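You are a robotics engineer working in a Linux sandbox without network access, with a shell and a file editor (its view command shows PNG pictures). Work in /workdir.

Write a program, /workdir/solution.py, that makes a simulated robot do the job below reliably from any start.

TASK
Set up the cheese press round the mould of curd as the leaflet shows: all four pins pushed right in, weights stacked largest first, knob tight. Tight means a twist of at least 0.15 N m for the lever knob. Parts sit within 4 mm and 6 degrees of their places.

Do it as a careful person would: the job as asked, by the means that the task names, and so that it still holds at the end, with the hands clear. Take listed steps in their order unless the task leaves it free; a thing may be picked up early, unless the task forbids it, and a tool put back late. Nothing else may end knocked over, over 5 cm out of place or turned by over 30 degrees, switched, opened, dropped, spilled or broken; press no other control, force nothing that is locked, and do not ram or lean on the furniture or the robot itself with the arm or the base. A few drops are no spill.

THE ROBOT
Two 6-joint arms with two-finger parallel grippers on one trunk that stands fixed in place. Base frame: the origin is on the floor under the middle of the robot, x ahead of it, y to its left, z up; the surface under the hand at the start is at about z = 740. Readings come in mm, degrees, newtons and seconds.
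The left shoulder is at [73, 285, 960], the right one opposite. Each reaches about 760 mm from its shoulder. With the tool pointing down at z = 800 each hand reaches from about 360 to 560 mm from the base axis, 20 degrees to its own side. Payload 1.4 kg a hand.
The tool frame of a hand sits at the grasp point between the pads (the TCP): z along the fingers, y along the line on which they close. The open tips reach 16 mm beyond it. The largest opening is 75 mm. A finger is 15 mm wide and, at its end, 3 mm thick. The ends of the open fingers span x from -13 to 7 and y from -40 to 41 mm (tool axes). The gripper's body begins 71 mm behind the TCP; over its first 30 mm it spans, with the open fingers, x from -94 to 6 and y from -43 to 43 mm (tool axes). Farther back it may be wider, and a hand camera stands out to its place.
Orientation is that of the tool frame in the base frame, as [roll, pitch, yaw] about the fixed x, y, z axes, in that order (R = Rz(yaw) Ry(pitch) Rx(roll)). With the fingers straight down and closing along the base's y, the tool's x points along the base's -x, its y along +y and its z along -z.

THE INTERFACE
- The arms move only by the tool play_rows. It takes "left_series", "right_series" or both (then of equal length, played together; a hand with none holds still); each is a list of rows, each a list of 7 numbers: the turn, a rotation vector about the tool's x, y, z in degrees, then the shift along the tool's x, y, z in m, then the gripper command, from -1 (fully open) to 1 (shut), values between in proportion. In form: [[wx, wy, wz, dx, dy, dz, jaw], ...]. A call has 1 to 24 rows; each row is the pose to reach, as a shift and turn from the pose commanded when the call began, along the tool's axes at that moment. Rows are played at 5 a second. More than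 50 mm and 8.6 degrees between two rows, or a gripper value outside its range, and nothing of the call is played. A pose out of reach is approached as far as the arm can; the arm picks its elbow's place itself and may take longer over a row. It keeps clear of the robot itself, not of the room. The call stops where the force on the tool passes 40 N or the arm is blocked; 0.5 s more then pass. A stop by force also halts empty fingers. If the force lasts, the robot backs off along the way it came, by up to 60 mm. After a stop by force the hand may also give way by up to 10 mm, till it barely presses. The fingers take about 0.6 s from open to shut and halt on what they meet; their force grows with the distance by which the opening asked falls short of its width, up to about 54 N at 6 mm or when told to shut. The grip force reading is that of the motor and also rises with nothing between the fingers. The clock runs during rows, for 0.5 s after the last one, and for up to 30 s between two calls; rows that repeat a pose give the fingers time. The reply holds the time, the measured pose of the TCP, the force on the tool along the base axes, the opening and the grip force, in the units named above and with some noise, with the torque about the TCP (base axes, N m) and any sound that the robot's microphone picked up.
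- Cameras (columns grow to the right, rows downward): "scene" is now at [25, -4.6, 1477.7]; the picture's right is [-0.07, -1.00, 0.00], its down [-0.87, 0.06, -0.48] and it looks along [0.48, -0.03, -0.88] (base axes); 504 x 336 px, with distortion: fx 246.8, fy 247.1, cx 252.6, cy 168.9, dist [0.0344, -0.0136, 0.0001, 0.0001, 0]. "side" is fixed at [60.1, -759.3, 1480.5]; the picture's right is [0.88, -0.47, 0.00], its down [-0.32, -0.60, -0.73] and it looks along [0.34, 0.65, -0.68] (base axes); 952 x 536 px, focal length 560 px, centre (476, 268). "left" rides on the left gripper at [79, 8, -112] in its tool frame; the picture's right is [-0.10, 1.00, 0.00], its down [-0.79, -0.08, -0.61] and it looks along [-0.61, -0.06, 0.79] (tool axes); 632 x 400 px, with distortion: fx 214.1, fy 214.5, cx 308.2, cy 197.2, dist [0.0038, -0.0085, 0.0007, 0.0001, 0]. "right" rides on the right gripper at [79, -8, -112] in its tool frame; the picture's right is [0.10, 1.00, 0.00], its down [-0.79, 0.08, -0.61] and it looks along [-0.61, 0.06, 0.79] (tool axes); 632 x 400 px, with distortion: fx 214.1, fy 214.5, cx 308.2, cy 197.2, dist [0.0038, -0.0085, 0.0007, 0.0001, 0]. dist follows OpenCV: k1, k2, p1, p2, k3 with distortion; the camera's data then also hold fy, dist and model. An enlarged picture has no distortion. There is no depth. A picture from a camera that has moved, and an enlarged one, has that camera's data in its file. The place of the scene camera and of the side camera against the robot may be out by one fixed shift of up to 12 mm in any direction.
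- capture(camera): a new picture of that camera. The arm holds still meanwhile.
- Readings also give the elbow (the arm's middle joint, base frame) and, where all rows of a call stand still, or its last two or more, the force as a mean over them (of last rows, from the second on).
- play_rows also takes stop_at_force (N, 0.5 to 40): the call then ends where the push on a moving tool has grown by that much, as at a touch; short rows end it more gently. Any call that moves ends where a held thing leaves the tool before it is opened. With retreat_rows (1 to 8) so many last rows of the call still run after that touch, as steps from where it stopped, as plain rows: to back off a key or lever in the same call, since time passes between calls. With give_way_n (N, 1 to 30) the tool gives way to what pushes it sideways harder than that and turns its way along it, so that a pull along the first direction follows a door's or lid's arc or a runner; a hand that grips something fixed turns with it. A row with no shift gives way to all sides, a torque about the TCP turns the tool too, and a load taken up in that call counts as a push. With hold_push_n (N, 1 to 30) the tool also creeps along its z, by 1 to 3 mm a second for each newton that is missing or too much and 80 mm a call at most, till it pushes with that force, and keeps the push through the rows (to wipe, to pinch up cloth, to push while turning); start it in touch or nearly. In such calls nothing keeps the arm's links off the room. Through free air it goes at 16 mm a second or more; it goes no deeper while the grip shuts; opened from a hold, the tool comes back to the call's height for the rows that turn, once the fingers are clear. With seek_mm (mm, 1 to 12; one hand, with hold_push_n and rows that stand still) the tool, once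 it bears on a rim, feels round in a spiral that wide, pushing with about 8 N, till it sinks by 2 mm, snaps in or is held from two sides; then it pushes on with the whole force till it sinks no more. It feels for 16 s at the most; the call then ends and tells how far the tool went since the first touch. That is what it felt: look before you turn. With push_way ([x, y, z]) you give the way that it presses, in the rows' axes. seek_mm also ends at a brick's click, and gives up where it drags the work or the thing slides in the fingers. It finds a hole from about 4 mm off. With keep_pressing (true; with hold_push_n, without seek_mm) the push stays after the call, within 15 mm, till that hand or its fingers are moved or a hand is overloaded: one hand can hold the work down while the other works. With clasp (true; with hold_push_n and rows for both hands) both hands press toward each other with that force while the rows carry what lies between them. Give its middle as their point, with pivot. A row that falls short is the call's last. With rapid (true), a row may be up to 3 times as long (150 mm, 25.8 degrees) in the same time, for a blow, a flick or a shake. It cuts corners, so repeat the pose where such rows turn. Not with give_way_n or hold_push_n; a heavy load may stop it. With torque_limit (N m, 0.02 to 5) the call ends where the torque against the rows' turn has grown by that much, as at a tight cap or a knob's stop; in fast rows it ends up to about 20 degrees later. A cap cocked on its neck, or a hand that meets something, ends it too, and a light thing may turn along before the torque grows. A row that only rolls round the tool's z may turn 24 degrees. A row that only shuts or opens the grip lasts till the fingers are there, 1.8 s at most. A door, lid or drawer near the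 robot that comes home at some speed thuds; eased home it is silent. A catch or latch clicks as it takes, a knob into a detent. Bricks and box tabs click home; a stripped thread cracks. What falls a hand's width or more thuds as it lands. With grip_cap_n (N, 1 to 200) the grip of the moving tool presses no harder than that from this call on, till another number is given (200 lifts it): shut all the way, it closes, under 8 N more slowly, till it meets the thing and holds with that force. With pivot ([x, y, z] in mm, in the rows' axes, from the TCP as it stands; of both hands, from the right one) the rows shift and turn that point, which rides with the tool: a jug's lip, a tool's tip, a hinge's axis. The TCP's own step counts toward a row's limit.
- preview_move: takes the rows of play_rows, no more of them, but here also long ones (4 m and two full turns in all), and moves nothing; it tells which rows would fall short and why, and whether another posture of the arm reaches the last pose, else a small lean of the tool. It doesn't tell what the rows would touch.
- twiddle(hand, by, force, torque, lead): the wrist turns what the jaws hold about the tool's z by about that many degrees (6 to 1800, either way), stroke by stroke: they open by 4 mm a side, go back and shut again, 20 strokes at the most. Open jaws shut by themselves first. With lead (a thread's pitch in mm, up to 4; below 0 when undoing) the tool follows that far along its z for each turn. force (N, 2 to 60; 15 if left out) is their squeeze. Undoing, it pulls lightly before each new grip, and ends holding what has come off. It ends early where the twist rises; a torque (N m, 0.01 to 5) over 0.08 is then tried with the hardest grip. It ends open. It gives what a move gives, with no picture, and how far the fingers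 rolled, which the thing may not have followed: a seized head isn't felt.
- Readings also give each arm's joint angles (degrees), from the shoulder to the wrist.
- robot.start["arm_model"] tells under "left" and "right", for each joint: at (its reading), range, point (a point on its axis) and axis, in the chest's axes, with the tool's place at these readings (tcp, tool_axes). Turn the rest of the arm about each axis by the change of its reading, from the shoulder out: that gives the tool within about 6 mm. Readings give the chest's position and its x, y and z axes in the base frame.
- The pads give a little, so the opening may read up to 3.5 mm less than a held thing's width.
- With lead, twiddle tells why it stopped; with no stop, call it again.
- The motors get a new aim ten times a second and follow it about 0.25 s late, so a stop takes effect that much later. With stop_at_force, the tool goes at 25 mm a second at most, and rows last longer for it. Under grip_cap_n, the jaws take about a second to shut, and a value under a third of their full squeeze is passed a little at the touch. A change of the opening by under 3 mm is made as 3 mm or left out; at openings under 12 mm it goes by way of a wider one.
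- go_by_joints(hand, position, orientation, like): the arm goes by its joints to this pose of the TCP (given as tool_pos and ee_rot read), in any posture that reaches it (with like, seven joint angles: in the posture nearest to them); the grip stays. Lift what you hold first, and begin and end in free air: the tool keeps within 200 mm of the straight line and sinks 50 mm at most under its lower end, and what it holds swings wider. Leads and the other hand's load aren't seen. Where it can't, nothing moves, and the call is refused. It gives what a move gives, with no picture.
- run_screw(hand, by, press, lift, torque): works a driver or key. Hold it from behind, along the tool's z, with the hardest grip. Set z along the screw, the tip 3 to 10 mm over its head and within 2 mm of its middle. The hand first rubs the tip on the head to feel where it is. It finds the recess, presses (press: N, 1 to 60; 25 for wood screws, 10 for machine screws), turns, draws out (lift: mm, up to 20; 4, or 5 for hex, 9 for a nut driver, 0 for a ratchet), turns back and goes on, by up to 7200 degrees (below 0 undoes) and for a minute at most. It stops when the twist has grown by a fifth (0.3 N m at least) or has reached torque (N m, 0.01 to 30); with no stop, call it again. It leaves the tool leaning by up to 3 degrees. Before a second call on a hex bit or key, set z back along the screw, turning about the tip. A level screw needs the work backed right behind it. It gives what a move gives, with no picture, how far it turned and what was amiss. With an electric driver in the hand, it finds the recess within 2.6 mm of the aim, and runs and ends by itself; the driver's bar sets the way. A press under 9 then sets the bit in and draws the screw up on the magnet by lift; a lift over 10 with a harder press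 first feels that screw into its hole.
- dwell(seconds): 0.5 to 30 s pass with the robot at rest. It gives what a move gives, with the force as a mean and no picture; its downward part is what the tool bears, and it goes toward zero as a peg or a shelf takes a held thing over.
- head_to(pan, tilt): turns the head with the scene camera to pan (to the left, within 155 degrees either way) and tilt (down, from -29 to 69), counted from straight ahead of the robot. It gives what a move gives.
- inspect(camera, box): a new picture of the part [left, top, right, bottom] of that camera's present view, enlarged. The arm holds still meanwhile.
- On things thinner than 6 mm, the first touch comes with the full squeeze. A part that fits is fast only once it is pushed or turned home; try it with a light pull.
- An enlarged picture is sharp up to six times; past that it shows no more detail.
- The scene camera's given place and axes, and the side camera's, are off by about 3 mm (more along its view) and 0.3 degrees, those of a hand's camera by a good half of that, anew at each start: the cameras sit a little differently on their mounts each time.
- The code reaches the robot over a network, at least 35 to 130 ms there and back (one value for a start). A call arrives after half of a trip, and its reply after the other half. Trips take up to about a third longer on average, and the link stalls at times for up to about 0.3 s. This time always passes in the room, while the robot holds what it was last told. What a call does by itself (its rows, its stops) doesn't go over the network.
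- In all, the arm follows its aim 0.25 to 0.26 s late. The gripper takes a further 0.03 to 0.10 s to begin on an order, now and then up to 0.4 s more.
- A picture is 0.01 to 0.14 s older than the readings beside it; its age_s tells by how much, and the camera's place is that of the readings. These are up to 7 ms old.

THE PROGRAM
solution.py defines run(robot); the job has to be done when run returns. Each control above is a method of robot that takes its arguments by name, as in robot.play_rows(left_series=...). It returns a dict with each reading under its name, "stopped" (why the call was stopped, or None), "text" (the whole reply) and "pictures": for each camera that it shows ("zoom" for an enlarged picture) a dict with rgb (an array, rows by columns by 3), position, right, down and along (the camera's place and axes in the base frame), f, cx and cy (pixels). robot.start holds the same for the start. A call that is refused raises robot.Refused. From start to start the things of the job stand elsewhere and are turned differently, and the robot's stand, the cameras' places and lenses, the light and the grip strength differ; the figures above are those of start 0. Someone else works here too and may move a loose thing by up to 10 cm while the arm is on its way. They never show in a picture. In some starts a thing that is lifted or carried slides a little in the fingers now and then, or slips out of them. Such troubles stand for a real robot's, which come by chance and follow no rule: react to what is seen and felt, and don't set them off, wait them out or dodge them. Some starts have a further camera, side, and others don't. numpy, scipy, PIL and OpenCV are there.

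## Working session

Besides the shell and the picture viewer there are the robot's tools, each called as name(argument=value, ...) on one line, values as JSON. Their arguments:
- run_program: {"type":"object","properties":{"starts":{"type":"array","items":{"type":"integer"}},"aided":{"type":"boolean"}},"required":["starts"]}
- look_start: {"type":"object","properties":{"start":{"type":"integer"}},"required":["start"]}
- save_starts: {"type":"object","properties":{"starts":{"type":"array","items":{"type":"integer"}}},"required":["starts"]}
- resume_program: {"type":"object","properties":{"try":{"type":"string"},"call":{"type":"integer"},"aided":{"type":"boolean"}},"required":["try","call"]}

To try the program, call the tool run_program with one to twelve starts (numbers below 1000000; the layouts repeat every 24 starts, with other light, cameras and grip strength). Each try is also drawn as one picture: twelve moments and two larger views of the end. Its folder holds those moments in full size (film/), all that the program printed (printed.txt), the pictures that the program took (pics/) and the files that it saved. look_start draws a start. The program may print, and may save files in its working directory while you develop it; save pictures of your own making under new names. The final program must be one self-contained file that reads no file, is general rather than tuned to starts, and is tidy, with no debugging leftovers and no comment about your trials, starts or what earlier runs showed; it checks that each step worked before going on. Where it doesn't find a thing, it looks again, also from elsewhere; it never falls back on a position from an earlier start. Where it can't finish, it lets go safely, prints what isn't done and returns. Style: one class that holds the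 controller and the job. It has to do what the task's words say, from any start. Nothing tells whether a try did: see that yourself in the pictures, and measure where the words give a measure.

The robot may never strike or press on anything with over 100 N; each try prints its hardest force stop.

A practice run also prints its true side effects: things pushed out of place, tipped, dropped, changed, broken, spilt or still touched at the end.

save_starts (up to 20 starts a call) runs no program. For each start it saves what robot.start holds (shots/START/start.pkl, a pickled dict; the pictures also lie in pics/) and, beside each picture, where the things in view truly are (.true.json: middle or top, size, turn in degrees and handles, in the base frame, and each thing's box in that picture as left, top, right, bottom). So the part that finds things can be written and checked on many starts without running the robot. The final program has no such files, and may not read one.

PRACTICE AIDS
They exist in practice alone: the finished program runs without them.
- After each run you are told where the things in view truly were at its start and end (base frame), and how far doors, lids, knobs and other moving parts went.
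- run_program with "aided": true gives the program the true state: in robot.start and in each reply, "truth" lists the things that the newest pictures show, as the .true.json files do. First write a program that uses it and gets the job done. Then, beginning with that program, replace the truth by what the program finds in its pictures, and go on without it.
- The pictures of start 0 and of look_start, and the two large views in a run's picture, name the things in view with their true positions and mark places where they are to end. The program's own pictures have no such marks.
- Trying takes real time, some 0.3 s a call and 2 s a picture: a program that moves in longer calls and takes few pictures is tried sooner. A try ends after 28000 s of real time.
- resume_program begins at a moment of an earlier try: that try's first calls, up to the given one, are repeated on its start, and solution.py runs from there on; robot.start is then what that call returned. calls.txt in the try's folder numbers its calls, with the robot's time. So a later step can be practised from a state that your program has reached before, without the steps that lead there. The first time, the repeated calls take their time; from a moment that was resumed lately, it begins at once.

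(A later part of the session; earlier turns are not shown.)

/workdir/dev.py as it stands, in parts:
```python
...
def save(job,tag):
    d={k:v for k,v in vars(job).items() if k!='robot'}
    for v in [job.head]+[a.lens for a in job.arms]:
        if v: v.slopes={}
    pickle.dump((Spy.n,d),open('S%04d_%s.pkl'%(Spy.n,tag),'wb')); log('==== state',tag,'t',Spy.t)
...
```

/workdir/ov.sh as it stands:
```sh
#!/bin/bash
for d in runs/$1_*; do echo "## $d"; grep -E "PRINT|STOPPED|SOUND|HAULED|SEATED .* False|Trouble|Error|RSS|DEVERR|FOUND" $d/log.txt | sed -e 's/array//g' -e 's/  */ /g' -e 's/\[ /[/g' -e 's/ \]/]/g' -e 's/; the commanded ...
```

run_program(starts=[120,121,122,123,124,125,126,127,128,129,130,131], aided=true)

```text
start 120: the program ran to its end; ended at 1174 s after 562 calls; force stops 0; side effects: none; picture: runs/043_start120/film.png
truly, at the start (base frame, mm): press frame middle [471.0, -17.0, 850.0], turned -89.0 degrees; whey pan middle [515.0, 291.0, 750.0], turned -121.0 degrees; cheese mould middle [308.0, 165.0, 775.0], turned 63.0 degrees; follower disc middle [348.0, 341.0, 761.0], turned 83.0 degrees; guide bar middle [337.0, -82.0, 749.0], turned -93.0 degrees; plunger rod middle [274.0, 372.0, 777.0], turned -44.0 degrees; press lever middle [236.0, -82.0, 781.0], turned -100.0 degrees; steel pin middle [281.0, -327.0, 749.0], turned -88.0 degrees; steel pin middle [283.0, -369.0, 749.0], turned -88.0 degrees; steel pin middle [285.0, -410.0, 749.0], turned -88.0 degrees; steel pin middle [286.0, -452.0, 749.0], turned -88.0 degrees; black weight middle [399.0, -308.0, 746.0], turned -76.0 degrees; red weight middle [552.0, -390.0, 746.0], turned -73.0 degrees; green weight middle [561.0, -304.0, 746.0], turned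 -122.0 degrees; yellow weight middle [394.0, -385.0, 746.0], turned -98.0 degrees; lever knob middle [381.0, -446.0, 754.0], turned -92.0 degrees
truly, at the end (base frame, mm): press frame middle [471.0, -17.0, 850.0], turned -89.0 degrees; whey pan middle [470.0, 15.0, 780.0], turned 149.0 degrees; cheese mould middle [471.0, 15.0, 809.0], turned 51.0 degrees; follower disc middle [472.0, 15.0, 835.0], turned 145.0 degrees; guide bar middle [471.0, 14.0, 884.0], turned -89.0 degrees; plunger rod middle [472.0, 14.0, 883.0], turned -164.0 degrees; press lever middle [471.0, 4.0, 961.0], turned -89.0 degrees; steel pin middle [477.0, -71.0, 946.0], turned -89.0 degrees; steel pin middle [474.0, 98.0, 930.0], turned -89.0 degrees; steel pin middle [468.0, -71.0, 897.0], turned -89.0 degrees; steel pin middle [464.0, 98.0, 897.0], turned -89.0 degrees; black weight middle [473.0, -137.0, 944.0], turned -1.0 degrees; red weight middle [473.0, -137.0, 956.0], turned -58.0 degrees; green weight middle [473.0, -138.0, 968.0], turned -106.0 degrees; yellow weight middle [472.0, -138.0, 980.0], turned -112.0 degrees; lever knob middle [472.0, -138.0, 1000.0], turned -104.0 degrees

start 121: the program ran to its end; ended at 1406 s after 669 calls; force stops 0; side effects: none; picture: runs/043_start121/film.png
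truly, at the start (base frame, mm): press frame middle [493.0, -56.0, 850.0], turned 86.0 degrees; whey pan middle [483.0, 217.0, 750.0], turned 10.0 degrees; cheese mould middle [333.0, 168.0, 775.0], turned -112.0 degrees; follower disc middle [319.0, 375.0, 761.0], turned -13.0 degrees; guide bar middle [338.0, -52.0, 749.0], turned -88.0 degrees; plunger rod middle [237.0, 245.0, 777.0], turned 42.0 degrees; press lever middle [235.0, 44.0, 781.0], turned 89.0 degrees; steel pin middle [308.0, -216.0, 749.0], turned -117.0 degrees; steel pin middle [289.0, -253.0, 749.0], turned -117.0 degrees; steel pin middle [270.0, -289.0, 749.0], turned -117.0 degrees; steel pin middle [251.0, -327.0, 749.0], turned -117.0 degrees; black weight middle [419.0, -297.0, 746.0], turned -173.0 degrees; red weight middle [694.0, -384.0, 746.0], turned -97.0 degrees; green weight middle [529.0, -312.0, 746.0], turned -35.0 degrees; yellow weight middle [459.0, -416.0, 746.0], turned -107.0 degrees; lever knob middle [542.0, -440.0, 754.0], turned -27.0 degrees
truly, at the end (base frame, mm): press frame middle [465.0, -57.0, 850.0], turned -159.0 degrees; whey pan middle [493.0, -46.0, 780.0], turned 50.0 degrees; cheese mould middle [495.0, -46.0, 809.0], turned -117.0 degrees; follower disc middle [495.0, -45.0, 835.0], turned -7.0 degrees; guide bar middle [494.0, -47.0, 884.0], turned -159.0 degrees; plunger rod middle [495.0, -46.0, 883.0], turned 4.0 degrees; press lever middle [485.0, -50.0, 961.0], turned -159.0 degrees; steel pin middle [417.0, -82.0, 946.0], turned -159.0 degrees; steel pin middle [575.0, -21.0, 930.0], turned -159.0 degrees; steel pin middle [413.0, -73.0, 897.0], turned -159.0 degrees; steel pin middle [571.0, -12.0, 897.0], turned -159.0 degrees; black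 weight middle [354.0, -100.0, 944.0], turned -107.0 degrees; red weight middle [354.0, -100.0, 956.0], turned -76.0 degrees; green weight middle [354.0, -100.0, 968.0], turned 17.0 degrees; yellow weight middle [353.0, -101.0, 980.0], turned -26.0 degrees; lever knob middle [352.0, -100.0, 1000.0], turned -18.0 degrees

start 122: the program ran to its end; ended at 1406 s after 672 calls; force stops 0; side effects: none; picture: runs/043_start122/film.png
truly, at the start (base frame, mm): press frame middle [556.0, -8.0, 850.0], turned -102.0 degrees; whey pan middle [342.0, 382.0, 750.0], turned 170.0 degrees; cheese mould middle [391.0, 150.0, 775.0], turned 93.0 degrees; follower disc middle [541.0, 296.0, 761.0], turned 158.0 degrees; guide bar middle [389.0, -38.0, 749.0], turned -94.0 degrees; plunger rod middle [385.0, 269.0, 777.0], turned 77.0 degrees; press lever middle [294.0, -63.0, 781.0], turned -83.0 degrees; steel pin middle [321.0, -317.0, 749.0], turned -101.0 degrees; steel pin middle [312.0, -358.0, 749.0], turned -101.0 degrees; steel pin middle [305.0, -398.0, 749.0], turned -101.0 degrees; steel pin middle [297.0, -439.0, 749.0], turned -101.0 degrees; black weight middle [442.0, -324.0, 746.0], turned -74.0 degrees; red weight middle [518.0, -361.0, 746.0], turned -86.0 degrees; green weight middle [549.0, -256.0, 746.0], turned -118.0 degrees; yellow weight middle [466.0, -432.0, 746.0], turned -124.0 degrees; lever knob middle [588.0, -592.0, 754.0], turned -17.0 degrees
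truly, at the end (base frame, mm): press frame middle [479.0, -88.0, 850.0], turned -112.0 degrees; whey pan middle [491.0, -61.0, 780.0], turned 24.0 degrees; cheese mould middle [492.0, -59.0, 809.0], turned 50.0 degrees; follower disc middle [493.0, -60.0, 835.0], turned 152.0 degrees; guide bar middle [491.0, -60.0, 884.0], turned -112.0 degrees; plunger rod middle [492.0, -60.0, 883.0], turned 70.0 degrees; press lever middle [487.0, -68.0, 961.0], turned -113.0 degrees; steel pin middle [464.0, -140.0, 946.0], turned -111.0 degrees; steel pin middle [526.0, 18.0, 930.0], turned -112.0 degrees; steel pin middle [454.0, -137.0, 897.0], turned -113.0 degrees; steel pin middle [518.0, 21.0, 897.0], turned -113.0 degrees; black weight middle [433.0, -198.0, 944.0], turned -22.0 degrees; red weight middle [434.0, -199.0, 956.0], turned -64.0 degrees; green weight middle [434.0, -199.0, 968.0], turned -126.0 degrees; yellow weight middle [434.0, -199.0, 980.0], turned -117.0 degrees; lever knob middle [433.0, -199.0, 1000.0], turned -61.0 degrees

start 123: the program ran to its end; ended at 1394 s after 669 calls; force stops 0; side effects: none; picture: runs/043_start123/film.png
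truly, at the start (base frame, mm): press frame middle [547.0, -60.0, 850.0], turned -82.0 degrees; whey pan middle [596.0, 197.0, 750.0], turned -107.0 degrees; cheese mould middle [378.0, 184.0, 775.0], turned -175.0 degrees; follower disc middle [389.0, 434.0, 761.0], turned -111.0 degrees; guide bar middle [369.0, -55.0, 749.0], turned -107.0 degrees; plunger rod middle [509.0, 329.0, 777.0], turned 95.0 degrees; press lever middle [277.0, -75.0, 781.0], turned -92.0 degrees; steel pin middle [311.0, -341.0, 749.0], turned -79.0 degrees; steel pin middle [319.0, -382.0, 749.0], turned -79.0 degrees; steel pin middle [326.0, -422.0, 749.0], turned -79.0 degrees; steel pin middle [334.0, -463.0, 749.0], turned -79.0 degrees; black weight middle [465.0, -286.0, 746.0], turned 109.0 degrees; red weight middle [551.0, -454.0, 746.0], turned 131.0 degrees; green weight middle [587.0, -309.0, 746.0], turned -94.0 degrees; yellow weight middle [529.0, -371.0, 746.0], turned -105.0 degrees; lever knob middle [426.0, -511.0, 754.0], turned 42.0 degrees
truly, at the end (base frame, mm): press frame middle [509.0, -119.0, 850.0], turned -120.0 degrees; whey pan middle [526.0, -93.0, 780.0], turned -153.0 degrees; cheese mould middle [527.0, -92.0, 809.0], turned 138.0 degrees; follower disc middle [527.0, -92.0, 835.0], turned -141.0 degrees; guide bar middle [525.0, -93.0, 884.0], turned -120.0 degrees; plunger rod middle [526.0, -93.0, 883.0], turned 34.0 degrees; press lever middle [520.0, -101.0, 961.0], turned -120.0 degrees; steel pin middle [487.0, -169.0, 946.0], turned -118.0 degrees; steel pin middle [571.0, -22.0, 930.0], turned -119.0 degrees; steel pin middle [477.0, -164.0, 897.0], turned -120.0 degrees; steel pin middle [562.0, -17.0, 897.0], turned -119.0 degrees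; black weight middle [450.0, -223.0, 944.0], turned 94.0 degrees; red weight middle [450.0, -224.0, 956.0], turned 161.0 degrees; green weight middle [450.0, -224.0, 968.0], turned -79.0 degrees; yellow weight middle [450.0, -224.0, 980.0], turned -90.0 degrees; lever knob middle [450.0, -224.0, 1000.0], turned 28.0 degrees

start 124: the program ran to its end; ended at 1157 s after 564 calls; force stops 0; side effects: none; picture: runs/043_start124/film.png
truly, at the start (base frame, mm): press frame middle [540.0, -98.0, 850.0], turned -89.0 degrees; whey pan middle [540.0, 158.0, 750.0], turned -62.0 degrees; cheese mould middle [386.0, 228.0, 775.0], turned -121.0 degrees; follower disc middle [616.0, 310.0, 761.0], turned 24.0 degrees; guide bar middle [396.0, -35.0, 749.0], turned -91.0 degrees; plunger rod middle [378.0, 363.0, 777.0], turned 77.0 degrees; press lever middle [310.0, -56.0, 781.0], turned -90.0 degrees; steel pin middle [372.0, -307.0, 749.0], turned -90.0 degrees; steel pin middle [372.0, -349.0, 749.0], turned -90.0 degrees; steel pin middle [372.0, -389.0, 749.0], turned -90.0 degrees; steel pin middle [372.0, -431.0, 749.0], turned -90.0 degrees; black weight middle [463.0, -360.0, 746.0], turned -84.0 degrees; red weight middle [673.0, -430.0, 746.0], turned -151.0 degrees; green weight middle [566.0, -417.0, 746.0], turned -95.0 degrees; yellow weight middle [541.0, -491.0, 746.0], turned -92.0 degrees; lever knob middle [663.0, -503.0, 754.0], turned -129.0 degrees
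truly, at the end (base frame, mm): press frame middle [501.0, -119.0, 850.0], turned -120.0 degrees; whey pan middle [518.0, -95.0, 780.0], turned -124.0 degrees; cheese mould middle [519.0, -94.0, 809.0], turned 163.0 degrees; follower disc middle [519.0, -93.0, 835.0], turned -5.0 degrees; guide bar middle [517.0, -93.0, 884.0], turned -120.0 degrees; plunger rod middle [518.0, -93.0, 883.0], turned 49.0 degrees; press lever middle [512.0, -101.0, 961.0], turned -120.0 degrees; steel pin middle [479.0, -169.0, 946.0], turned -119.0 degrees; steel pin middle [563.0, -22.0, 930.0], turned -119.0 degrees; steel pin middle [470.0, -165.0, 897.0], turned -120.0 degrees; steel pin middle [555.0, -18.0, 897.0], turned -120.0 degrees; black weight middle [441.0, -223.0, 944.0], turned -85.0 degrees; red weight middle [442.0, -224.0, 956.0], turned -122.0 degrees; green weight middle [442.0, -224.0, 968.0], turned -65.0 degrees; yellow weight middle [442.0, -224.0, 980.0], turned -61.0 degrees; lever knob middle [441.0, -224.0, 1000.0], turned -168.0 degrees

start 125: the program ran to its end; ended at 1141 s after 563 calls; force stops 0; side effects: none; picture: runs/043_start125/film.png
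truly, at the start (base frame, mm): press frame middle [510.0, -20.0, 850.0], turned -90.0 degrees; whey pan middle [544.0, 220.0, 750.0], turned -1.0 degrees; cheese mould middle [354.0, 270.0, 775.0], turned -67.0 degrees; follower disc middle [523.0, 423.0, 761.0], turned 15.0 degrees; guide bar middle [359.0, -41.0, 749.0], turned -87.0 degrees; plunger rod middle [438.0, 361.0, 777.0], turned -101.0 degrees; press lever middle [286.0, -67.0, 781.0], turned -93.0 degrees; steel pin middle [373.0, -235.0, 749.0], turned -96.0 degrees; steel pin middle [369.0, -277.0, 749.0], turned -96.0 degrees; steel pin middle [365.0, -317.0, 749.0], turned -96.0 degrees; steel pin middle [361.0, -359.0, 749.0], turned -96.0 degrees; black weight middle [552.0, -231.0, 746.0], turned -87.0 degrees; red weight middle [732.0, -263.0, 746.0], turned -146.0 degrees; green weight middle [707.0, -178.0, 746.0], turned 32.0 degrees; yellow weight middle [471.0, -260.0, 746.0], turned -174.0 degrees; lever knob middle [575.0, -431.0, 754.0], turned 31.0 degrees
truly, at the end (base frame, mm): press frame middle [428.0, -21.0, 850.0], turned -102.0 degrees; whey pan middle [435.0, 9.0, 780.0], turned -76.0 degrees; cheese mould middle [436.0, 9.0, 809.0], turned 160.0 degrees; follower disc middle [437.0, 9.0, 835.0], turned -12.0 degrees; guide bar middle [435.0, 8.0, 884.0], turned -102.0 degrees; plunger rod middle [436.0, 9.0, 883.0], turned -128.0 degrees; press lever middle [433.0, 0.0, 961.0], turned -102.0 degrees; steel pin middle [422.0, -76.0, 946.0], turned -102.0 degrees; steel pin middle [458.0, 91.0, 930.0], turned -102.0 degrees; steel pin middle [412.0, -74.0, 897.0], turned -103.0 degrees; steel pin middle [446.0, 93.0, 897.0], turned -103.0 degrees; black weight middle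 [403.0, -138.0, 944.0], turned -70.0 degrees; red weight middle [404.0, -139.0, 956.0], turned -114.0 degrees; green weight middle [404.0, -139.0, 968.0], turned 49.0 degrees; yellow weight middle [404.0, -139.0, 980.0], turned 173.0 degrees; lever knob middle [403.0, -139.0, 1000.0], turned 20.0 degrees

start 126: the program ran to its end; ended at 1309 s after 626 calls; force stops 0; side effects: none; picture: runs/043_start126/film.png
truly, at the start (base frame, mm): press frame middle [533.0, -59.0, 850.0], turned 79.0 degrees; whey pan middle [648.0, 238.0, 750.0], turned -179.0 degrees; cheese mould middle [448.0, 181.0, 775.0], turned 81.0 degrees; follower disc middle [576.0, 372.0, 761.0], turned 48.0 degrees; guide bar middle [360.0, -140.0, 749.0], turned -84.0 degrees; plunger rod middle [348.0, 338.0, 777.0], turned -155.0 degrees; press lever middle [279.0, -77.0, 781.0], turned -89.0 degrees; steel pin middle [354.0, -309.0, 749.0], turned -95.0 degrees; steel pin middle [350.0, -351.0, 749.0], turned -95.0 degrees; steel pin middle [346.0, -392.0, 749.0], turned -95.0 degrees; steel pin middle [343.0, -434.0, 749.0], turned -95.0 degrees; black weight middle [441.0, -317.0, 746.0], turned -18.0 degrees; red weight middle [627.0, -372.0, 746.0], turned -27.0 degrees; green weight middle [554.0, -316.0, 746.0], turned -5.0 degrees; yellow weight middle [511.0, -442.0, 746.0], turned -66.0 degrees; lever knob middle [526.0, -652.0, 754.0], turned 110.0 degrees
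truly, at the end (base frame, mm): press frame middle [487.0, -92.0, 850.0], turned -152.0 degrees; whey pan middle [513.0, -76.0, 780.0], turned 166.0 degrees; cheese mould middle [514.0, -77.0, 809.0], turned 116.0 degrees; follower disc middle [515.0, -78.0, 835.0], turned -15.0 degrees; guide bar middle [514.0, -78.0, 884.0], turned -152.0 degrees; plunger rod middle [515.0, -79.0, 883.0], turned -173.0 degrees; press lever middle [506.0, -83.0, 961.0], turned -152.0 degrees; steel pin middle [441.0, -122.0, 946.0], turned -152.0 degrees; steel pin middle [591.0, -43.0, 930.0], turned -152.0 degrees; steel pin middle [437.0, -113.0, 897.0], turned -152.0 degrees; steel pin middle [587.0, -35.0, 897.0], turned -152.0 degrees; black weight middle [381.0, -148.0, 944.0], turned 40.0 degrees; red weight middle [381.0, -148.0, 956.0], turned 0.0 degrees; green weight middle [380.0, -148.0, 968.0], turned 22.0 degrees; yellow weight middle [380.0, -148.0, 980.0], turned -8.0 degrees; lever knob middle [380.0, -148.0, 1000.0], turned 85.0 degrees

start 127: the program ran to its end; ended at 1139 s after 623 calls; force stops 0; side effects: none; picture: runs/043_start127/film.png
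truly, at the start (base frame, mm): press frame middle [484.0, 235.0, 850.0], turned -90.0 degrees; whey pan middle [618.0, 490.0, 750.0], turned -6.0 degrees; cheese mould middle [358.0, 507.0, 775.0], turned 5.0 degrees; follower disc middle [445.0, 633.0, 761.0], turned -11.0 degrees; guide bar middle [353.0, 221.0, 749.0], turned -88.0 degrees; plunger rod middle [371.0, 423.0, 777.0], turned -168.0 degrees; press lever middle [236.0, 273.0, 781.0], turned -93.0 degrees; steel pin middle [295.0, -2.0, 749.0], turned -82.0 degrees; steel pin middle [301.0, -44.0, 749.0], turned -82.0 degrees; steel pin middle [307.0, -84.0, 749.0], turned -82.0 degrees; steel pin middle [313.0, -126.0, 749.0], turned -82.0 degrees; black weight middle [395.0, 27.0, 746.0], turned -86.0 degrees; red weight middle [551.0, -142.0, 746.0], turned 95.0 degrees; green weight middle [501.0, 29.0, 746.0], turned 57.0 degrees; yellow weight middle [466.0, -140.0, 746.0], turned -107.0 degrees; lever knob middle [573.0, -216.0, 754.0], turned 82.0 degrees
truly, at the end (base frame, mm): press frame middle [448.0, 298.0, 850.0], turned -121.0 degrees; whey pan middle [464.0, 323.0, 780.0], turned -6.0 degrees; cheese mould middle [465.0, 324.0, 809.0], turned 36.0 degrees; follower disc middle [464.0, 323.0, 835.0], turned -86.0 degrees; guide bar middle [463.0, 323.0, 884.0], turned 59.0 degrees; plunger rod middle [463.0, 323.0, 883.0], turned -140.0 degrees; press lever middle [460.0, 317.0, 961.0], turned -121.0 degrees; steel pin middle [244.0, -90.0, 746.0], turned 179.0 degrees; steel pin middle [510.0, 395.0, 928.0], turned 60.0 degrees; steel pin middle [416.0, 253.0, 897.0], turned -118.0 degrees; steel pin middle [502.0, 399.0, 897.0], turned -120.0 degrees; black weight middle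 [395.0, 27.0, 746.0], turned -86.0 degrees; red weight middle [551.0, -142.0, 746.0], turned 95.0 degrees; green weight middle [501.0, 29.0, 746.0], turned 57.0 degrees; yellow weight middle [466.0, -140.0, 746.0], turned -107.0 degrees; lever knob middle [573.0, -216.0, 754.0], turned 82.0 degrees

start 128: the program ran to its end; ended at 897 s after 448 calls; force stops 0; side effects: none; picture: runs/043_start128/film.png
truly, at the start (base frame, mm): press frame middle [510.0, 180.0, 850.0], turned -90.0 degrees; whey pan middle [656.0, 453.0, 750.0], turned -22.0 degrees; cheese mould middle [476.0, 517.0, 775.0], turned -92.0 degrees; follower disc middle [346.0, 614.0, 761.0], turned -38.0 degrees; guide bar middle [369.0, 254.0, 749.0], turned -86.0 degrees; plunger rod middle [470.0, 406.0, 777.0], turned -125.0 degrees; press lever middle [291.0, 281.0, 781.0], turned -87.0 degrees; steel pin middle [298.0, -29.0, 749.0], turned -89.0 degrees; steel pin middle [299.0, -71.0, 749.0], turned -89.0 degrees; steel pin middle [299.0, -111.0, 749.0], turned -89.0 degrees; steel pin middle [300.0, -153.0, 749.0], turned -89.0 degrees; black weight middle [442.0, -70.0, 746.0], turned -93.0 degrees; red weight middle [652.0, -201.0, 746.0], turned -33.0 degrees; green weight middle [584.0, -37.0, 746.0], turned 105.0 degrees; yellow weight middle [547.0, -106.0, 746.0], turned -158.0 degrees; lever knob middle [562.0, -233.0, 754.0], turned -59.0 degrees
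truly, at the end (base frame, mm): press frame middle [415.0, 172.0, 850.0], turned -75.0 degrees; whey pan middle [409.0, 202.0, 780.0], turned -56.0 degrees; cheese mould middle [409.0, 203.0, 809.0], turned -169.0 degrees; follower disc middle [408.0, 202.0, 835.0], turned -81.0 degrees; guide bar middle [407.0, 202.0, 884.0], turned -75.0 degrees; plunger rod middle [408.0, 201.0, 883.0], turned -153.0 degrees; press lever middle [291.0, 281.0, 781.0], turned -87.0 degrees; steel pin middle [299.0, -26.0, 749.0], turned -90.0 degrees; steel pin middle [299.0, -68.0, 749.0], turned -90.0 degrees; steel pin middle [423.0, 118.0, 897.0], turned -76.0 degrees; steel pin middle [382.0, 283.0, 897.0], turned -75.0 degrees; black weight middle [442.0, -70.0, 746.0], turned -93.0 degrees; red weight middle [652.0, -201.0, 746.0], turned -33.0 degrees; green weight middle [584.0, -37.0, 746.0], turned 105.0 degrees; yellow weight middle [547.0, -106.0, 746.0], turned -158.0 degrees; lever knob middle [562.0, -233.0, 754.0], turned -59.0 degrees

start 129: the program ran to its end; ended at 2244 s after 1045 calls; force stops 0; side effects: none; picture: runs/043_start129/film.png
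truly, at the start (base frame, mm): press frame middle [492.0, -39.0, 850.0], turned -96.0 degrees; whey pan middle [521.0, 285.0, 750.0], turned -11.0 degrees; cheese mould middle [301.0, 206.0, 775.0], turned -102.0 degrees; follower disc middle [479.0, 436.0, 761.0], turned 97.0 degrees; guide bar middle [350.0, -26.0, 749.0], turned -95.0 degrees; plunger rod middle [220.0, 319.0, 777.0], turned -75.0 degrees; press lever middle [251.0, -40.0, 781.0], turned -91.0 degrees; steel pin middle [254.0, -321.0, 749.0], turned -89.0 degrees; steel pin middle [255.0, -363.0, 749.0], turned -89.0 degrees; steel pin middle [255.0, -404.0, 749.0], turned -89.0 degrees; steel pin middle [256.0, -446.0, 749.0], turned -89.0 degrees; black weight middle [439.0, -261.0, 746.0], turned -178.0 degrees; red weight middle [522.0, -378.0, 746.0], turned 11.0 degrees; green weight middle [543.0, -299.0, 746.0], turned 7.0 degrees; yellow weight middle [391.0, -440.0, 746.0], turned -82.0 degrees; lever knob middle [595.0, -510.0, 754.0], turned 92.0 degrees
truly, at the end (base frame, mm): press frame middle [444.0, -33.0, 850.0], turned -111.0 degrees; whey pan middle [456.0, -3.0, 780.0], turned -91.0 degrees; cheese mould middle [457.0, -3.0, 809.0], turned -143.0 degrees; follower disc middle [458.0, -3.0, 835.0], turned 60.0 degrees; guide bar middle [456.0, -4.0, 884.0], turned -111.0 degrees; plunger rod middle [457.0, -4.0, 883.0], turned 157.0 degrees; press lever middle [452.0, -13.0, 961.0], turned -111.0 degrees; steel pin middle [430.0, -87.0, 946.0], turned -111.0 degrees; steel pin middle [488.0, 74.0, 930.0], turned -111.0 degrees; steel pin middle [420.0, -82.0, 897.0], turned -112.0 degrees; steel pin middle [481.0, 77.0, 897.0], turned -111.0 degrees; black weight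 middle [401.0, -144.0, 944.0], turned 176.0 degrees; red weight middle [401.0, -144.0, 956.0], turned 34.0 degrees; green weight middle [401.0, -145.0, 968.0], turned 30.0 degrees; yellow weight middle [401.0, -145.0, 980.0], turned 2.0 degrees; lever knob middle [401.0, -145.0, 1000.0], turned 67.0 degrees

start 130: the program ran to its end; ended at 1479 s after 710 calls; force stops 0; side effects: none; picture: runs/043_start130/film.png
truly, at the start (base frame, mm): press frame middle [446.0, 223.0, 850.0], turned -90.0 degrees; whey pan middle [546.0, 474.0, 750.0], turned 170.0 degrees; cheese mould middle [359.0, 508.0, 775.0], turned -120.0 degrees; follower disc middle [373.0, 722.0, 761.0], turned -26.0 degrees; guide bar middle [325.0, 260.0, 749.0], turned -90.0 degrees; plunger rod middle [601.0, 669.0, 777.0], turned 107.0 degrees; press lever middle [242.0, 281.0, 781.0], turned -83.0 degrees; steel pin middle [310.0, 42.0, 749.0], turned -86.0 degrees; steel pin middle [313.0, 0.0, 749.0], turned -86.0 degrees; steel pin middle [316.0, -41.0, 749.0], turned -86.0 degrees; steel pin middle [319.0, -83.0, 749.0], turned -86.0 degrees; black weight middle [439.0, -29.0, 746.0], turned -74.0 degrees; red weight middle [593.0, -44.0, 746.0], turned -88.0 degrees; green weight middle [588.0, 52.0, 746.0], turned 97.0 degrees; yellow weight middle [447.0, -132.0, 746.0], turned 166.0 degrees; lever knob middle [606.0, -203.0, 754.0], turned -97.0 degrees
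truly, at the end (base frame, mm): press frame middle [416.0, 194.0, 850.0], turned -70.0 degrees; whey pan middle [408.0, 223.0, 780.0], turned 54.0 degrees; cheese mould middle [407.0, 224.0, 809.0], turned 128.0 degrees; follower disc middle [406.0, 225.0, 835.0], turned -65.0 degrees; guide bar middle [406.0, 223.0, 884.0], turned -70.0 degrees; plunger rod middle [406.0, 224.0, 883.0], turned 85.0 degrees; press lever middle [409.0, 214.0, 961.0], turned -70.0 degrees; steel pin middle [440.0, 144.0, 946.0], turned -70.0 degrees; steel pin middle [379.0, 302.0, 930.0], turned -70.0 degrees; steel pin middle [430.0, 140.0, 897.0], turned -70.0 degrees; steel pin middle [371.0, 300.0, 897.0], turned -70.0 degrees; black weight middle [457.0, 80.0, 944.0], turned -70.0 degrees; red weight middle [456.0, 80.0, 956.0], turned -82.0 degrees; green weight middle [456.0, 80.0, 968.0], turned 96.0 degrees; yellow weight middle [456.0, 80.0, 980.0], turned -174.0 degrees; lever knob middle [457.0, 80.0, 1000.0], turned -126.0 degrees

start 131: the program ran to its end; ended at 789 s after 414 calls; force stops 0; side effects: none; picture: runs/043_start131/film.png
truly, at the start (base frame, mm): press frame middle [474.0, 136.0, 850.0], turned -93.0 degrees; whey pan middle [533.0, 383.0, 750.0], turned 92.0 degrees; cheese mould middle [347.0, 392.0, 775.0], turned -95.0 degrees; follower disc middle [335.0, 559.0, 761.0], turned 81.0 degrees; guide bar middle [336.0, 187.0, 749.0], turned -86.0 degrees; plunger rod middle [435.0, 353.0, 777.0], turned 114.0 degrees; press lever middle [244.0, 269.0, 781.0], turned -87.0 degrees; steel pin middle [265.0, -125.0, 749.0], turned -75.0 degrees; steel pin middle [276.0, -165.0, 749.0], turned -75.0 degrees; steel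 pin middle [287.0, -205.0, 749.0], turned -75.0 degrees; steel pin middle [298.0, -245.0, 749.0], turned -75.0 degrees; black weight middle [336.0, -6.0, 746.0], turned 57.0 degrees; red weight middle [667.0, -179.0, 746.0], turned 141.0 degrees; green weight middle [576.0, -92.0, 746.0], turned 122.0 degrees; yellow weight middle [485.0, -232.0, 746.0], turned 118.0 degrees; lever knob middle [589.0, -306.0, 754.0], turned -82.0 degrees
truly, at the end (base frame, mm): press frame middle [454.0, -12.0, 850.0], turned -112.0 degrees; whey pan middle [467.0, 14.0, 780.0], turned 13.0 degrees; cheese mould middle [468.0, 14.0, 809.0], turned 135.0 degrees; follower disc middle [468.0, 14.0, 835.0], turned -17.0 degrees; guide bar middle [466.0, 15.0, 884.0], turned -112.0 degrees; plunger rod middle [466.0, 14.0, 883.0], turned 94.0 degrees; press lever middle [463.0, 8.0, 961.0], turned -112.0 degrees; steel pin middle [265.0, -123.0, 749.0], turned -76.0 degrees; steel pin middle [276.0, -164.0, 749.0], turned -75.0 degrees; steel pin middle [429.0, -61.0, 897.0], turned -113.0 degrees; steel pin middle [494.0, 95.0, 897.0], turned -112.0 degrees; black weight middle [475.0, -331.0, 746.0], turned 12.0 degrees; red weight middle [667.0, -179.0, 746.0], turned 141.0 degrees; green weight middle [576.0, -92.0, 746.0], turned 122.0 degrees; yellow weight middle [485.0, -232.0, 746.0], turned 118.0 degrees; lever knob middle [589.0, -306.0, 754.0], turned -82.0 degrees
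```

```bash
cd /workdir; W=190 ./ov.sh 043 | grep -v "HAULED\|RSS\|is set up"
```

```text
## runs/043_start120
[174 652] SEATED pin1 False short 5.0
[174 652] PRINT Mishap: the pin is not right in its place. @persist/mount
## runs/043_start121
[92 418] PRINT Mishap: the follower is not where it was. @persist/mount/take/grip/doubt
[102 442] FOUND follower [251.1 340.7 740.] [0. 0. 1.] TRUE [([251.0, 333.0, 761.0], 0)]
[238 894] SEATED pin1 False short 10.6
[238 894] PRINT Mishap: the pin is not right in its place. @persist/mount
[353 1275] STOPPED stopped in row 3 (left hand): the held thing left the tool
[353 1275] PRINT Mishap: the pin slipped out of the fingers. @persist/mount/take/back_off/slide/drive/note/note
[363 1294] FOUND pin2 [400.4 62.3 746.6] [0.1 -0. 1.] TRUE [([309.0, -214.0, 749.0], 90), ([399.0, 55.0, 746.0], 86), ([413.0, -73.0, 897.0], 90), ([571.0, -12.0, 897.0], 90)]
## runs/043_start122
[36 214] STOPPED stopped in row 12 (left hand): the arm was blocked
[36 214] PRINT Mishap: the left arm was stopped in row 12 (left hand): the arm was blocked
[50 259] STOPPED stopped in row 5 (left hand): the arm was blocked
[245 918] SEATED pin1 False short 3.7
[245 918] PRINT Mishap: the pin is not right in its place. @persist/mount
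[261 956] SEATED pin1 False short 3.8
[261 956] PRINT Mishap: the pin is not right in its place. @persist/mount
## runs/043_start123
[166 672] SEATED pin0 False short 3.1
[166 672] PRINT Mishap: the pin is not right in its place. @persist/mount
[211 818] SEATED pin1 False short 5.2
[211 818] PRINT Mishap: the pin is not right in its place. @persist/mount
[228 871] SEATED pin1 False short 7.0
[228 871] PRINT Mishap: the pin is not right in its place. @persist/mount
[310 1162] SEATED lever False short 3.3
[310 1162] PRINT Mishap: the lever is not right in its place. @persist/mount
[335 1238] SEATED lever False short 3.1
[335 1238] PRINT Mishap: the lever is not right in its place. @persist/mount
## runs/043_start124
## runs/043_start125
[206 769] SEATED pin1 False short 5.3
[206 769] PRINT Mishap: the pin is not right in its place. @persist/mount
## runs/043_start126
[49 298] STOPPED stopped in row 11 (left hand): the arm was blocked
[49 298] PRINT Mishap: the left arm was stopped in row 11 (left hand): the arm was blocked
## runs/043_start127
[136 544] PRINT RELOOK 2
[268 961] SEATED lever False short 3.6
[268 961] PRINT Mishap: the lever is not right in its place. @persist/mount
[325 1144] STOPPED stopped in row 24 (left hand): the held thing left the tool
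[325 1144] SOUND heard: thud
[325 1144] PRINT Mishap: the pin slipped out of the fingers. @persist/mount/insert/travel/drive/note/note
[336 1168] FOUND pin2 [355.6 397.6 746.6] [-0. 0.1 1.] TRUE [([296.0, -3.0, 749.0], 90), ([357.0, 394.0, 746.0], 86), ([416.0, 253.0, 897.0], 91), ([502.0, 399.0, 897.0], 91)]
[397 1365] PRINT Mishap: the pin is not where it was. @persist/mount/take/grip/doubt
[408 1388] FOUND pin3 [241.6 -88.6 746.6] [-0. -0.1 1.] TRUE [([244.0, -90.0, 746.0], 86), ([510.0, 395.0, 928.0], 90), ([416.0, 253.0, 897.0], 91), ([502.0, 399.0, 897.0], 91)]
[413 1402] PRINT Mishap: the pin is not where it was. @persist/mount/take/grip/doubt
[436 1459] FOUND pin3 [235.2 -34.6 746.6] [-0. 0.1 1.] TRUE [([244.0, -90.0, 746.0], 86), ([510.0, 395.0, 928.0], 90), ([416.0, 253.0, 897.0], 91), ([502.0, 399.0, 897.0], 91)]
[443 1483] PRINT Mishap: the pin is not where it was. @persist/mount/carry_plan/take/grip/doubt
[477 1581] FOUND pin3 [236.7 -35.6 746.6] [0. -0.1 1.] TRUE [([244.0, -90.0, 746.0], 86), ([510.0, 395.0, 928.0], 90), ([416.0, 253.0, 897.0], 91), ([502.0, 399.0, 897.0], 91)]
[484 1604] PRINT Mishap: the pin is not where it was. @persist/mount/carry_plan/take/grip/doubt
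[518 1704] FOUND pin3 [242.1 -89.4 746.6] [0. 0.1 1.] TRUE [([244.0, -90.0, 746.0], 86), ([510.0, 395.0, 928.0], 90), ([416.0, 253.0, 897.0], 91), ([502.0, 399.0, 897.0], 91)]
[524 1724] PRINT Mishap: the pin is not where it was. @persist/mount/carry_plan/take/grip/doubt
[555 1834] FOUND pin3 [747.3 -51. 759.1] [0.4 0. 0.9] TRUE [([244.0, -90.0, 746.0], 86), ([510.0, 395.0, 928.0], 90), ([416.0, 253.0, 897.0], 91), ([502.0, 399.0, 897.0], 91)]
[555 1834] PRINT Mishap: no hand can take the pin to its place. @persist/mount/carry_plan/doubt
[589 1946] FOUND pin3 [737.4 -23.7 746.6] [-0.1 -0. 1.] TRUE [([244.0, -90.0, 746.0], 86), ([510.0, 395.0, 928.0], 90), ([416.0, 253.0, 897.0], 91), ([502.0, 399.0, 897.0], 91)]
[589 1947] PRINT Mishap: no hand can take the pin to its place. @persist/mount/carry_plan/doubt
[621 2061] FOUND pin3 [711.9 -35.9 746.6] [0.1 -0. 1.] TRUE [([244.0, -90.0, 746.0], 86), ([510.0, 395.0, 928.0], 90), ([416.0, 253.0, 897.0], 91), ([502.0, 399.0, 897.0], 91)]
[621 2062] PRINT Mishap: no hand can take the pin to its place. @persist/mount/carry_plan/doubt
[623 2071] PRINT Not done: fitting the pin3, fitting the black, fitting the red, fitting the green, fitting the yellow, fitting the knob, tightening the knob. 
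## runs/043_start128
[17 112] STOPPED stopped in row 9 (left hand): the held thing left the tool
[17 112] PRINT Mishap: the bar slipped out of the fingers. @persist/place_frame/<genexpr>/move_aside/lay/travel/drive/note/note
[27 143] FOUND bar [383.9 355. 755.5] [-0.3 -0. 1.] TRUE [([381.0, 357.0, 765.0], 15)]
[204 788] FOUND pin0 [402.1 277.5 895.6] [-0. -0. 1.] TRUE [([299.0, -27.0, 749.0], 90), ([299.0, -69.0, 749.0], 90), ([299.0, -111.0, 749.0], 90), ([400.0, 280.0, 897.0], 91)]
[204 788] SEATED pin0 False short 3.9
[204 788] PRINT Mishap: the pin is not right in its place. @persist/mount
[221 846] SEATED pin0 False short 9.1
[221 846] PRINT Mishap: the pin is not right in its place. @persist/mount
[315 1143] SEATED plunger False short 1.4
[315 1143] PRINT Mishap: the plunger is not right in its place. @persist/mount
[350 1297] PRINT RELOOK 2
[364 1356] PRINT RELOOK 2
[372 1389] PRINT Mishap: the lever did not come between the pads. @persist/mount/take/grip
[374 1395] PRINT Mishap: no hand can take the lever to its place. @persist/mount/carry_plan/doubt
[385 1427] FOUND lever [292.4 277.1 740.] [0. 0. 1.] TRUE [([291.0, 281.0, 781.0], 0)]
[396 1470] PRINT Mishap: the lever did not come between the pads. @persist/mount/take/grip
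[398 1476] PRINT Mishap: no hand can take the lever to its place. @persist/mount/carry_plan/doubt
[409 1510] FOUND lever [293. 273.5 746.9] [-0. -0. 1.] TRUE [([291.0, 281.0, 781.0], 0)]
[420 1554] PRINT Mishap: the lever did not come between the pads. @persist/mount/take/grip
[422 1561] PRINT Mishap: no hand can take the lever to its place. @persist/mount/carry_plan/doubt
[433 1601] FOUND lever [293.8 279. 750.8] [-0. -0.1 1.] TRUE [([291.0, 281.0, 781.0], 0)]
[444 1643] PRINT Mishap: the lever did not come between the pads. @persist/mount/take/grip
[446 1649] PRINT Mishap: no hand can take the lever to its place. @persist/mount/carry_plan/doubt
[448 1659] PRINT Not done: fitting the lever, fitting the pin2, fitting the pin3, fitting the black, fitting the red, fitting the green, fitting the yellow, fitting the knob, tightening the 
## runs/043_start129
[241 961] PRINT Mishap: the bar does not go in. @persist/mount/insert
[470 2054] PRINT Mishap: the bar does not go in. @persist/mount/insert
[994 4457] STOPPED stopped in row 19 (right hand): the held thing left the tool
## runs/043_start130
[170 654] SEATED pin0 False short 7.2
[170 654] PRINT Mishap: the pin is not right in its place. @persist/mount
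[185 692] SEATED pin0 False short 6.5
[185 692] PRINT Mishap: the pin is not right in its place. @persist/mount
## runs/043_start131
[66 307] PRINT Mishap: the mould is not where it was. @persist/mount/take/grip/doubt
[76 328] FOUND mould [429.9 435. 740.] [0. 0. 1.] TRUE [([429.0, 434.0, 775.0], 0)]
[155 608] STOPPED None ["right hand out of reach, approached as far as the arm can: row 1 (row 1: the arm would meet the robot's body; short by 5.0 mm and 1.0 degrees)", "right joints allow 
[156 609] PRINT Mishap: the right arm fell short. @persist/mount/carry_plan/take/grip/approach/run_up/drive/play/play
[163 627] STOPPED None ["right hand out of reach, approached as far as the arm can: row 3 (row 3: the arm would meet the robot's body; short by 7.0 mm and 1.0 degrees)", "right joints allow 
[164 628] PRINT Mishap: the right arm fell short. @persist/mount/carry_plan/take/grip/approach/run_up/drive/play/play
[207 774] SEATED pin0 False short 3.5
[207 774] PRINT Mishap: the pin is not right in its place. @persist/mount
[228 831] STOPPED None ["right hand out of reach, approached as far as the arm can: row 5 (row 5: the arm would meet the robot's body; short by 3.0 mm and 0.0 degrees)", "right joints allow 
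[229 832] PRINT Mishap: the right arm fell short. @persist/mount/carry_plan/take/grip/approach/run_up/drive/play/play
[236 848] STOPPED None ["right hand out of reach, approached as far as the arm can: row 6 (row 6: the arm would meet the robot's body; short by 4.0 mm and 0.0 degrees)", "right joints allow 
[237 849] PRINT Mishap: the right arm fell short. @persist/mount/carry_plan/take/grip/approach/run_up/drive/play/play
[356 1292] STOPPED None ["right hand out of reach, approached as far as the arm can: row 6 (row 6: the arm would meet the robot's body; short by 6.0 mm and 0.0 degrees)", "right joints allow
[357 1293] PRINT Mishap: the right arm fell short. @persist/mount/carry_plan/take/grip/approach/run_up/drive/play/play
[364 1312] STOPPED None ["right hand out of reach, approached as far as the arm can: row 6 (row 6: the arm would meet the robot's body; short by 6.0 mm and 0.0 degrees)", "right joints allow
[365 1313] PRINT Mishap: the right arm fell short. @persist/mount/carry_plan/take/grip/approach/run_up/drive/play/play
[372 1328] STOPPED None ["right hand out of reach, approached as far as the arm can: row 6 (row 6: the arm would meet the robot's body; short by 6.0 mm and 0.0 degrees)", "right joints allow
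[373 1329] PRINT Mishap: the right arm fell short. @persist/mount/carry_plan/take/grip/approach/run_up/drive/play/play
[380 1347] STOPPED None ["right hand out of reach, approached as far as the arm can: row 7 (row 7: the arm would meet the robot's body; short by 5.0 mm and 0.0 degrees)", "right joints allow
[381 1347] PRINT Mishap: the right arm fell short. @persist/mount/carry_plan/take/grip/approach/run_up/drive/play/play
[388 1364] STOPPED None ["right hand out of reach, approached as far as the arm can: row 6 (row 6: the arm would meet the robot's body; short by 3.0 mm and 0.0 degrees)", "right joints allow
[389 1365] PRINT Mishap: the right arm fell short. @persist/mount/carry_plan/take/grip/approach/run_up/drive/play/play
[396 1382] STOPPED None ["right hand out of reach, approached as far as the arm can: row 6 (row 6: the arm would meet the robot's body; short by 4.0 mm and 0.0 degrees)", "right joints allow
[397 1383] PRINT Mishap: the right arm fell short. @persist/mount/carry_plan/take/grip/approach/run_up/drive/play/play
[404 1401] STOPPED None ["right hand out of reach, approached as far as the arm can: row 6 (row 6: the arm would meet the robot's body; short by 4.0 mm and 0.0 degrees)", "right joints allow
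[405 1402] PRINT Mishap: the right arm fell short. @persist/mount/carry_plan/take/grip/approach/run_up/drive/play/play
[412 1417] STOPPED None ["right hand out of reach, approached as far as the arm can: row 6 (row 6: the arm would meet the robot's body; short by 5.0 mm and 0.0 degrees)", "right joints allow
[413 1417] PRINT Mishap: the right arm fell short. @persist/mount/carry_plan/take/grip/approach/run_up/drive/play/play
[414 1422] PRINT Not done: fitting the pin2, fitting the pin3, fitting the black, fitting the red, fitting the green, fitting the yellow, fitting the knob, tightening the knob. 
```

```bash
cd /workdir && ls runs/043_start120 | grep -v "^[LSWT]0" | head -20; tail -3 runs/043_start120/calls.txt | cut -c1-200; ls runs/043_start120/film | head -30; cat runs/043_start120/printed.txt | head; df -h . | tail -1
```

```text
calls.txt
film
film.png
joints.pkl
log.txt
pics
printed.txt
solution.py
560 1165.8 s play_rows
561 1171.3 s play_rows
562 1173.7 s play_rows
00_0s.png
01_49s.png
02_88s.png
03_135s.png
04_190s.png
05_264s.png
06_412s.png
07_574s.png
08_751s.png
09_884s.png
10_1038s.png
11_1174s.png
/dev/vda        252G   15G   67G  19% /
```

```bash
cd /workdir && sed -n '/^\[39[0-9] /,/^\[44[0-9] /p' runs/043_start127/log.txt | grep -v "searched" | sed -e 's/  */ /g' | cut -c1-170 | head -40; grep -n "^\[3[4-7][0-9] " runs/043_start128/log.txt | sed -e 's/  */ /g' | cut -c1-190 | head -30
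```

```text
[394 1361] travel left [240. -54. 815.] miss [ 1.8 0.5 -4.8] m 0.00
[395 1362] look l hand [ 3. 1.4 -2.2] [ 0.3 -0.6 0. ] focus [4.6 2.4 0. ] [-0. -0. 0.6] fram:0/0.00 pin3:77/0.27
[397 1365] look l hand [ 0.1 -0.2 0.5] [-0. -0. 0.] focus [0. 0.4 0. ] [-0. 0. -5.7] fram:0/0.00 pin3:321/0.16
[397 1365] PRINT Mishap: the pin is not where it was. @persist/mount/take/grip/doubt
[399 1369] FIND pin3 [240. -90. 746.6]
[401 1378] travel left [ 60. 560. 980.] miss [0.5 1.5 2.3] m 0.00
[407 1385] seat [-15, -8, -12, 4, 7, -5, 16, 9, 18, -5]
[408 1388] FOUND pin3 [241.6 -88.6 746.6] [-0. -0.1 1. ] TRUE [([244.0, -90.0, 746.0], 86), ([510.0, 395.0, 928.0], 90), ([416.0, 253.0, 897.0], 91), ([502.0, 399.0, 897.
[410 1398] travel left [242. -53. 815.] miss [-0.7 2.2 -3. ] m 0.00
[411 1399] look l hand [ 2.5 1.2 -4. ] [ 0.3 -0.3 0. ] focus [2.2 2.1 0. ] [-0. 0. 2.4] fram:0/0.00 pin3:78/0.26
[413 1402] look l hand [-0.3 0.5 -0.5] [0.2 0. 0. ] focus [ 0.1 -0. 0. ] [ 0. -0. -3.9] fram:0/0.00 pin3:320/0.25
[413 1402] PRINT Mishap: the pin is not where it was. @persist/mount/take/grip/doubt
[415 1406] FIND pin3 [241.6 -88.6 746.6]
[417 1416] travel left [ 60. 560. 980.] miss [-1.9 2.1 1. ] m 0.00
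[423 1422] seat [-15, -10, -12, 4, 7, -5, 17, 17, 18, -4]
[425 1430] travel left [ 300. 150. 1000.] miss [ 2.9 -0.4 1.4] m 0.00
[426 1432] look l hand [-1.3 -0.1 -0.9] [ 0.7 0.1 -0.1] fram:384/0.73
[430 1443] travel left [ 330. 480. 1000.] miss [ 0.5 -2.2 0.6] m 0.00
[431 1445] look l hand [-0.2 -0.5 -0.3] [-0.5 -0.1 0.1] fram:471/0.66
[433 1452] travel left [ 280. -20. 1000.] miss [ 0.2 -1.2 3.3] m 0.00
[434 1454] look l hand [-1.1 -0.2 -4.5] [ 1.1 -0.1 -0.1] fram:345/0.61
[436 1459] FOUND pin3 [235.2 -34.6 746.6] [-0. 0.1 1. ] TRUE [([244.0, -90.0, 746.0], 86), ([510.0, 395.0, 928.0], 90), ([416.0, 253.0, 897.0], 91), ([502.0, 399.0, 897.0
[438 1467] travel left [ 60. 560. 980.] miss [ 0.2 -4.1 -9.6] m 0.00
[440 1477] travel right [243. -67. 815.] miss [-3.5 9.4 5.7] m 0.00
195:[340 1252] rubbed short 3.7 lat [-1.4 -3.3] F [8.7 0.5 1.6] rot [-0.2 -0.8 -0.1]
196:[341 1257] stuck 4.6
197:[342 1271] rubbed short 4.2 lat [-1.9 -4.5] F [-7.2 3.8 2.1] rot [ 0.3 -0.9 0.4]
198:[343 1275] fed short 4.4 lat [-2.2 -5.3] F [ 0.1 -0.6 9.3] rot [-0.1 -0.9 -0. ]
199:[350 1297] PRINT RELOOK 2
200:[350 1297] look l hand [13.5 -6.3 -4.3] [ 0.2 1. -4.8] held [-0. 0.1 0. ] [ 0.1 0.1 -0.1] fram:524/0.65 plun:131/0.78
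201:[350 1297] look l hand [16.9 -4.3 -1.2] [ 0. 0.2 -4.5] held [-4.5 0.2 -2.2] [-0.8 5.6 1.1] fram:524/0.65 plun:131/0.78
202:[352 1308] gate short 48.7 lat [-0.8 0.2] F [-0.1 -0.5 3.4] rot [0.1 0.1 0.1]
203:[353 1313] plunged depth 46 short 45.1 lat [-1. -0.3] F [ 0.2 -1.4 10.7] rot [ 0. -0.1 0.1]
204:[353 1313] stuck 45.1
205:[354 1326] rubbed short 39.3 lat [-0.1 0.9] F [-5.5 -0.2 -3.3] rot [ 0.2 0.8 -0.2]
206:[356 1338] fed short -0.6 lat [-1.6 -0.2] F [ 0.2 -0.1 5.4] rot [-0.4 -0.5 0.1]
207:[361 1348] look l hand [3.2 2.6 1.3] [-0.8 -0.5 0.3] focus [ 4.2 -0.4 1.2] [-0.9 -4.8 0. ] TRUE [(array([-30.5, 2. , 143. ]), 2)] est [-30. 1.1 144.1] fram:503/0.65 plun:122/0.73
208:[361 1348] SEATED plunger True short 1.2
209:[361 1348] ==== state lever t 709.4
210:[362 1352] travel left [289. 282. 816.] miss [4.7 0.2 2.5] m 0.00
211:[364 1356] PRINT RELOOK 2
212:[364 1356] look l hand [ 7.6 4.3 -0.4] [ 1.8 -0.1 -1.4] focus [7.4 4.6 0. ] [ 0. 0. -1.6] fram:395/0.74 leve:233/0.63
213:[364 1356] look l hand [ 2.8 8.3 -2.1] [ 2.6 0.9 -0.6] focus [20.8 4.3 0. ] [ 0. 0. -4.] fram:395/0.74 leve:233/0.63
214:[366 1362] look l hand [-1. -1. 3.8] [0.2 0.2 0.4] focus [ 0. -0.1 0. ] [0. 0. 0.4] fram:366/0.72 leve:235/0.66
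215:[372 1389] PRINT Mishap: the lever did not come between the pads. @persist/mount/take/grip
216:[374 1395] PRINT Mishap: no hand can take the lever to its place. @persist/mount/carry_plan/doubt
217:[376 1400] FIND lever [310.5 280.7 740. ]
218:[378 1409] travel left [ 60. 560. 980.] miss [-2.3 -5. 1.4] m 0.00
```

```bash
cd /workdir && python - <<'E'
from PIL import Image
a=Image.open('runs/043_start127/L0397.jpg'); b=Image.open('runs/043_start128/L0366.jpg'); c=Image.open('runs/043_start128/L0364.jpg')
W=Image.new('RGB',(1896,1200)); W.paste(a,(0,0)); W.paste(c,(0,600)); W.paste(b,(948,600)); W.resize((1580,1000)).save('v/a.png')
E
```

```text
(no output)
```

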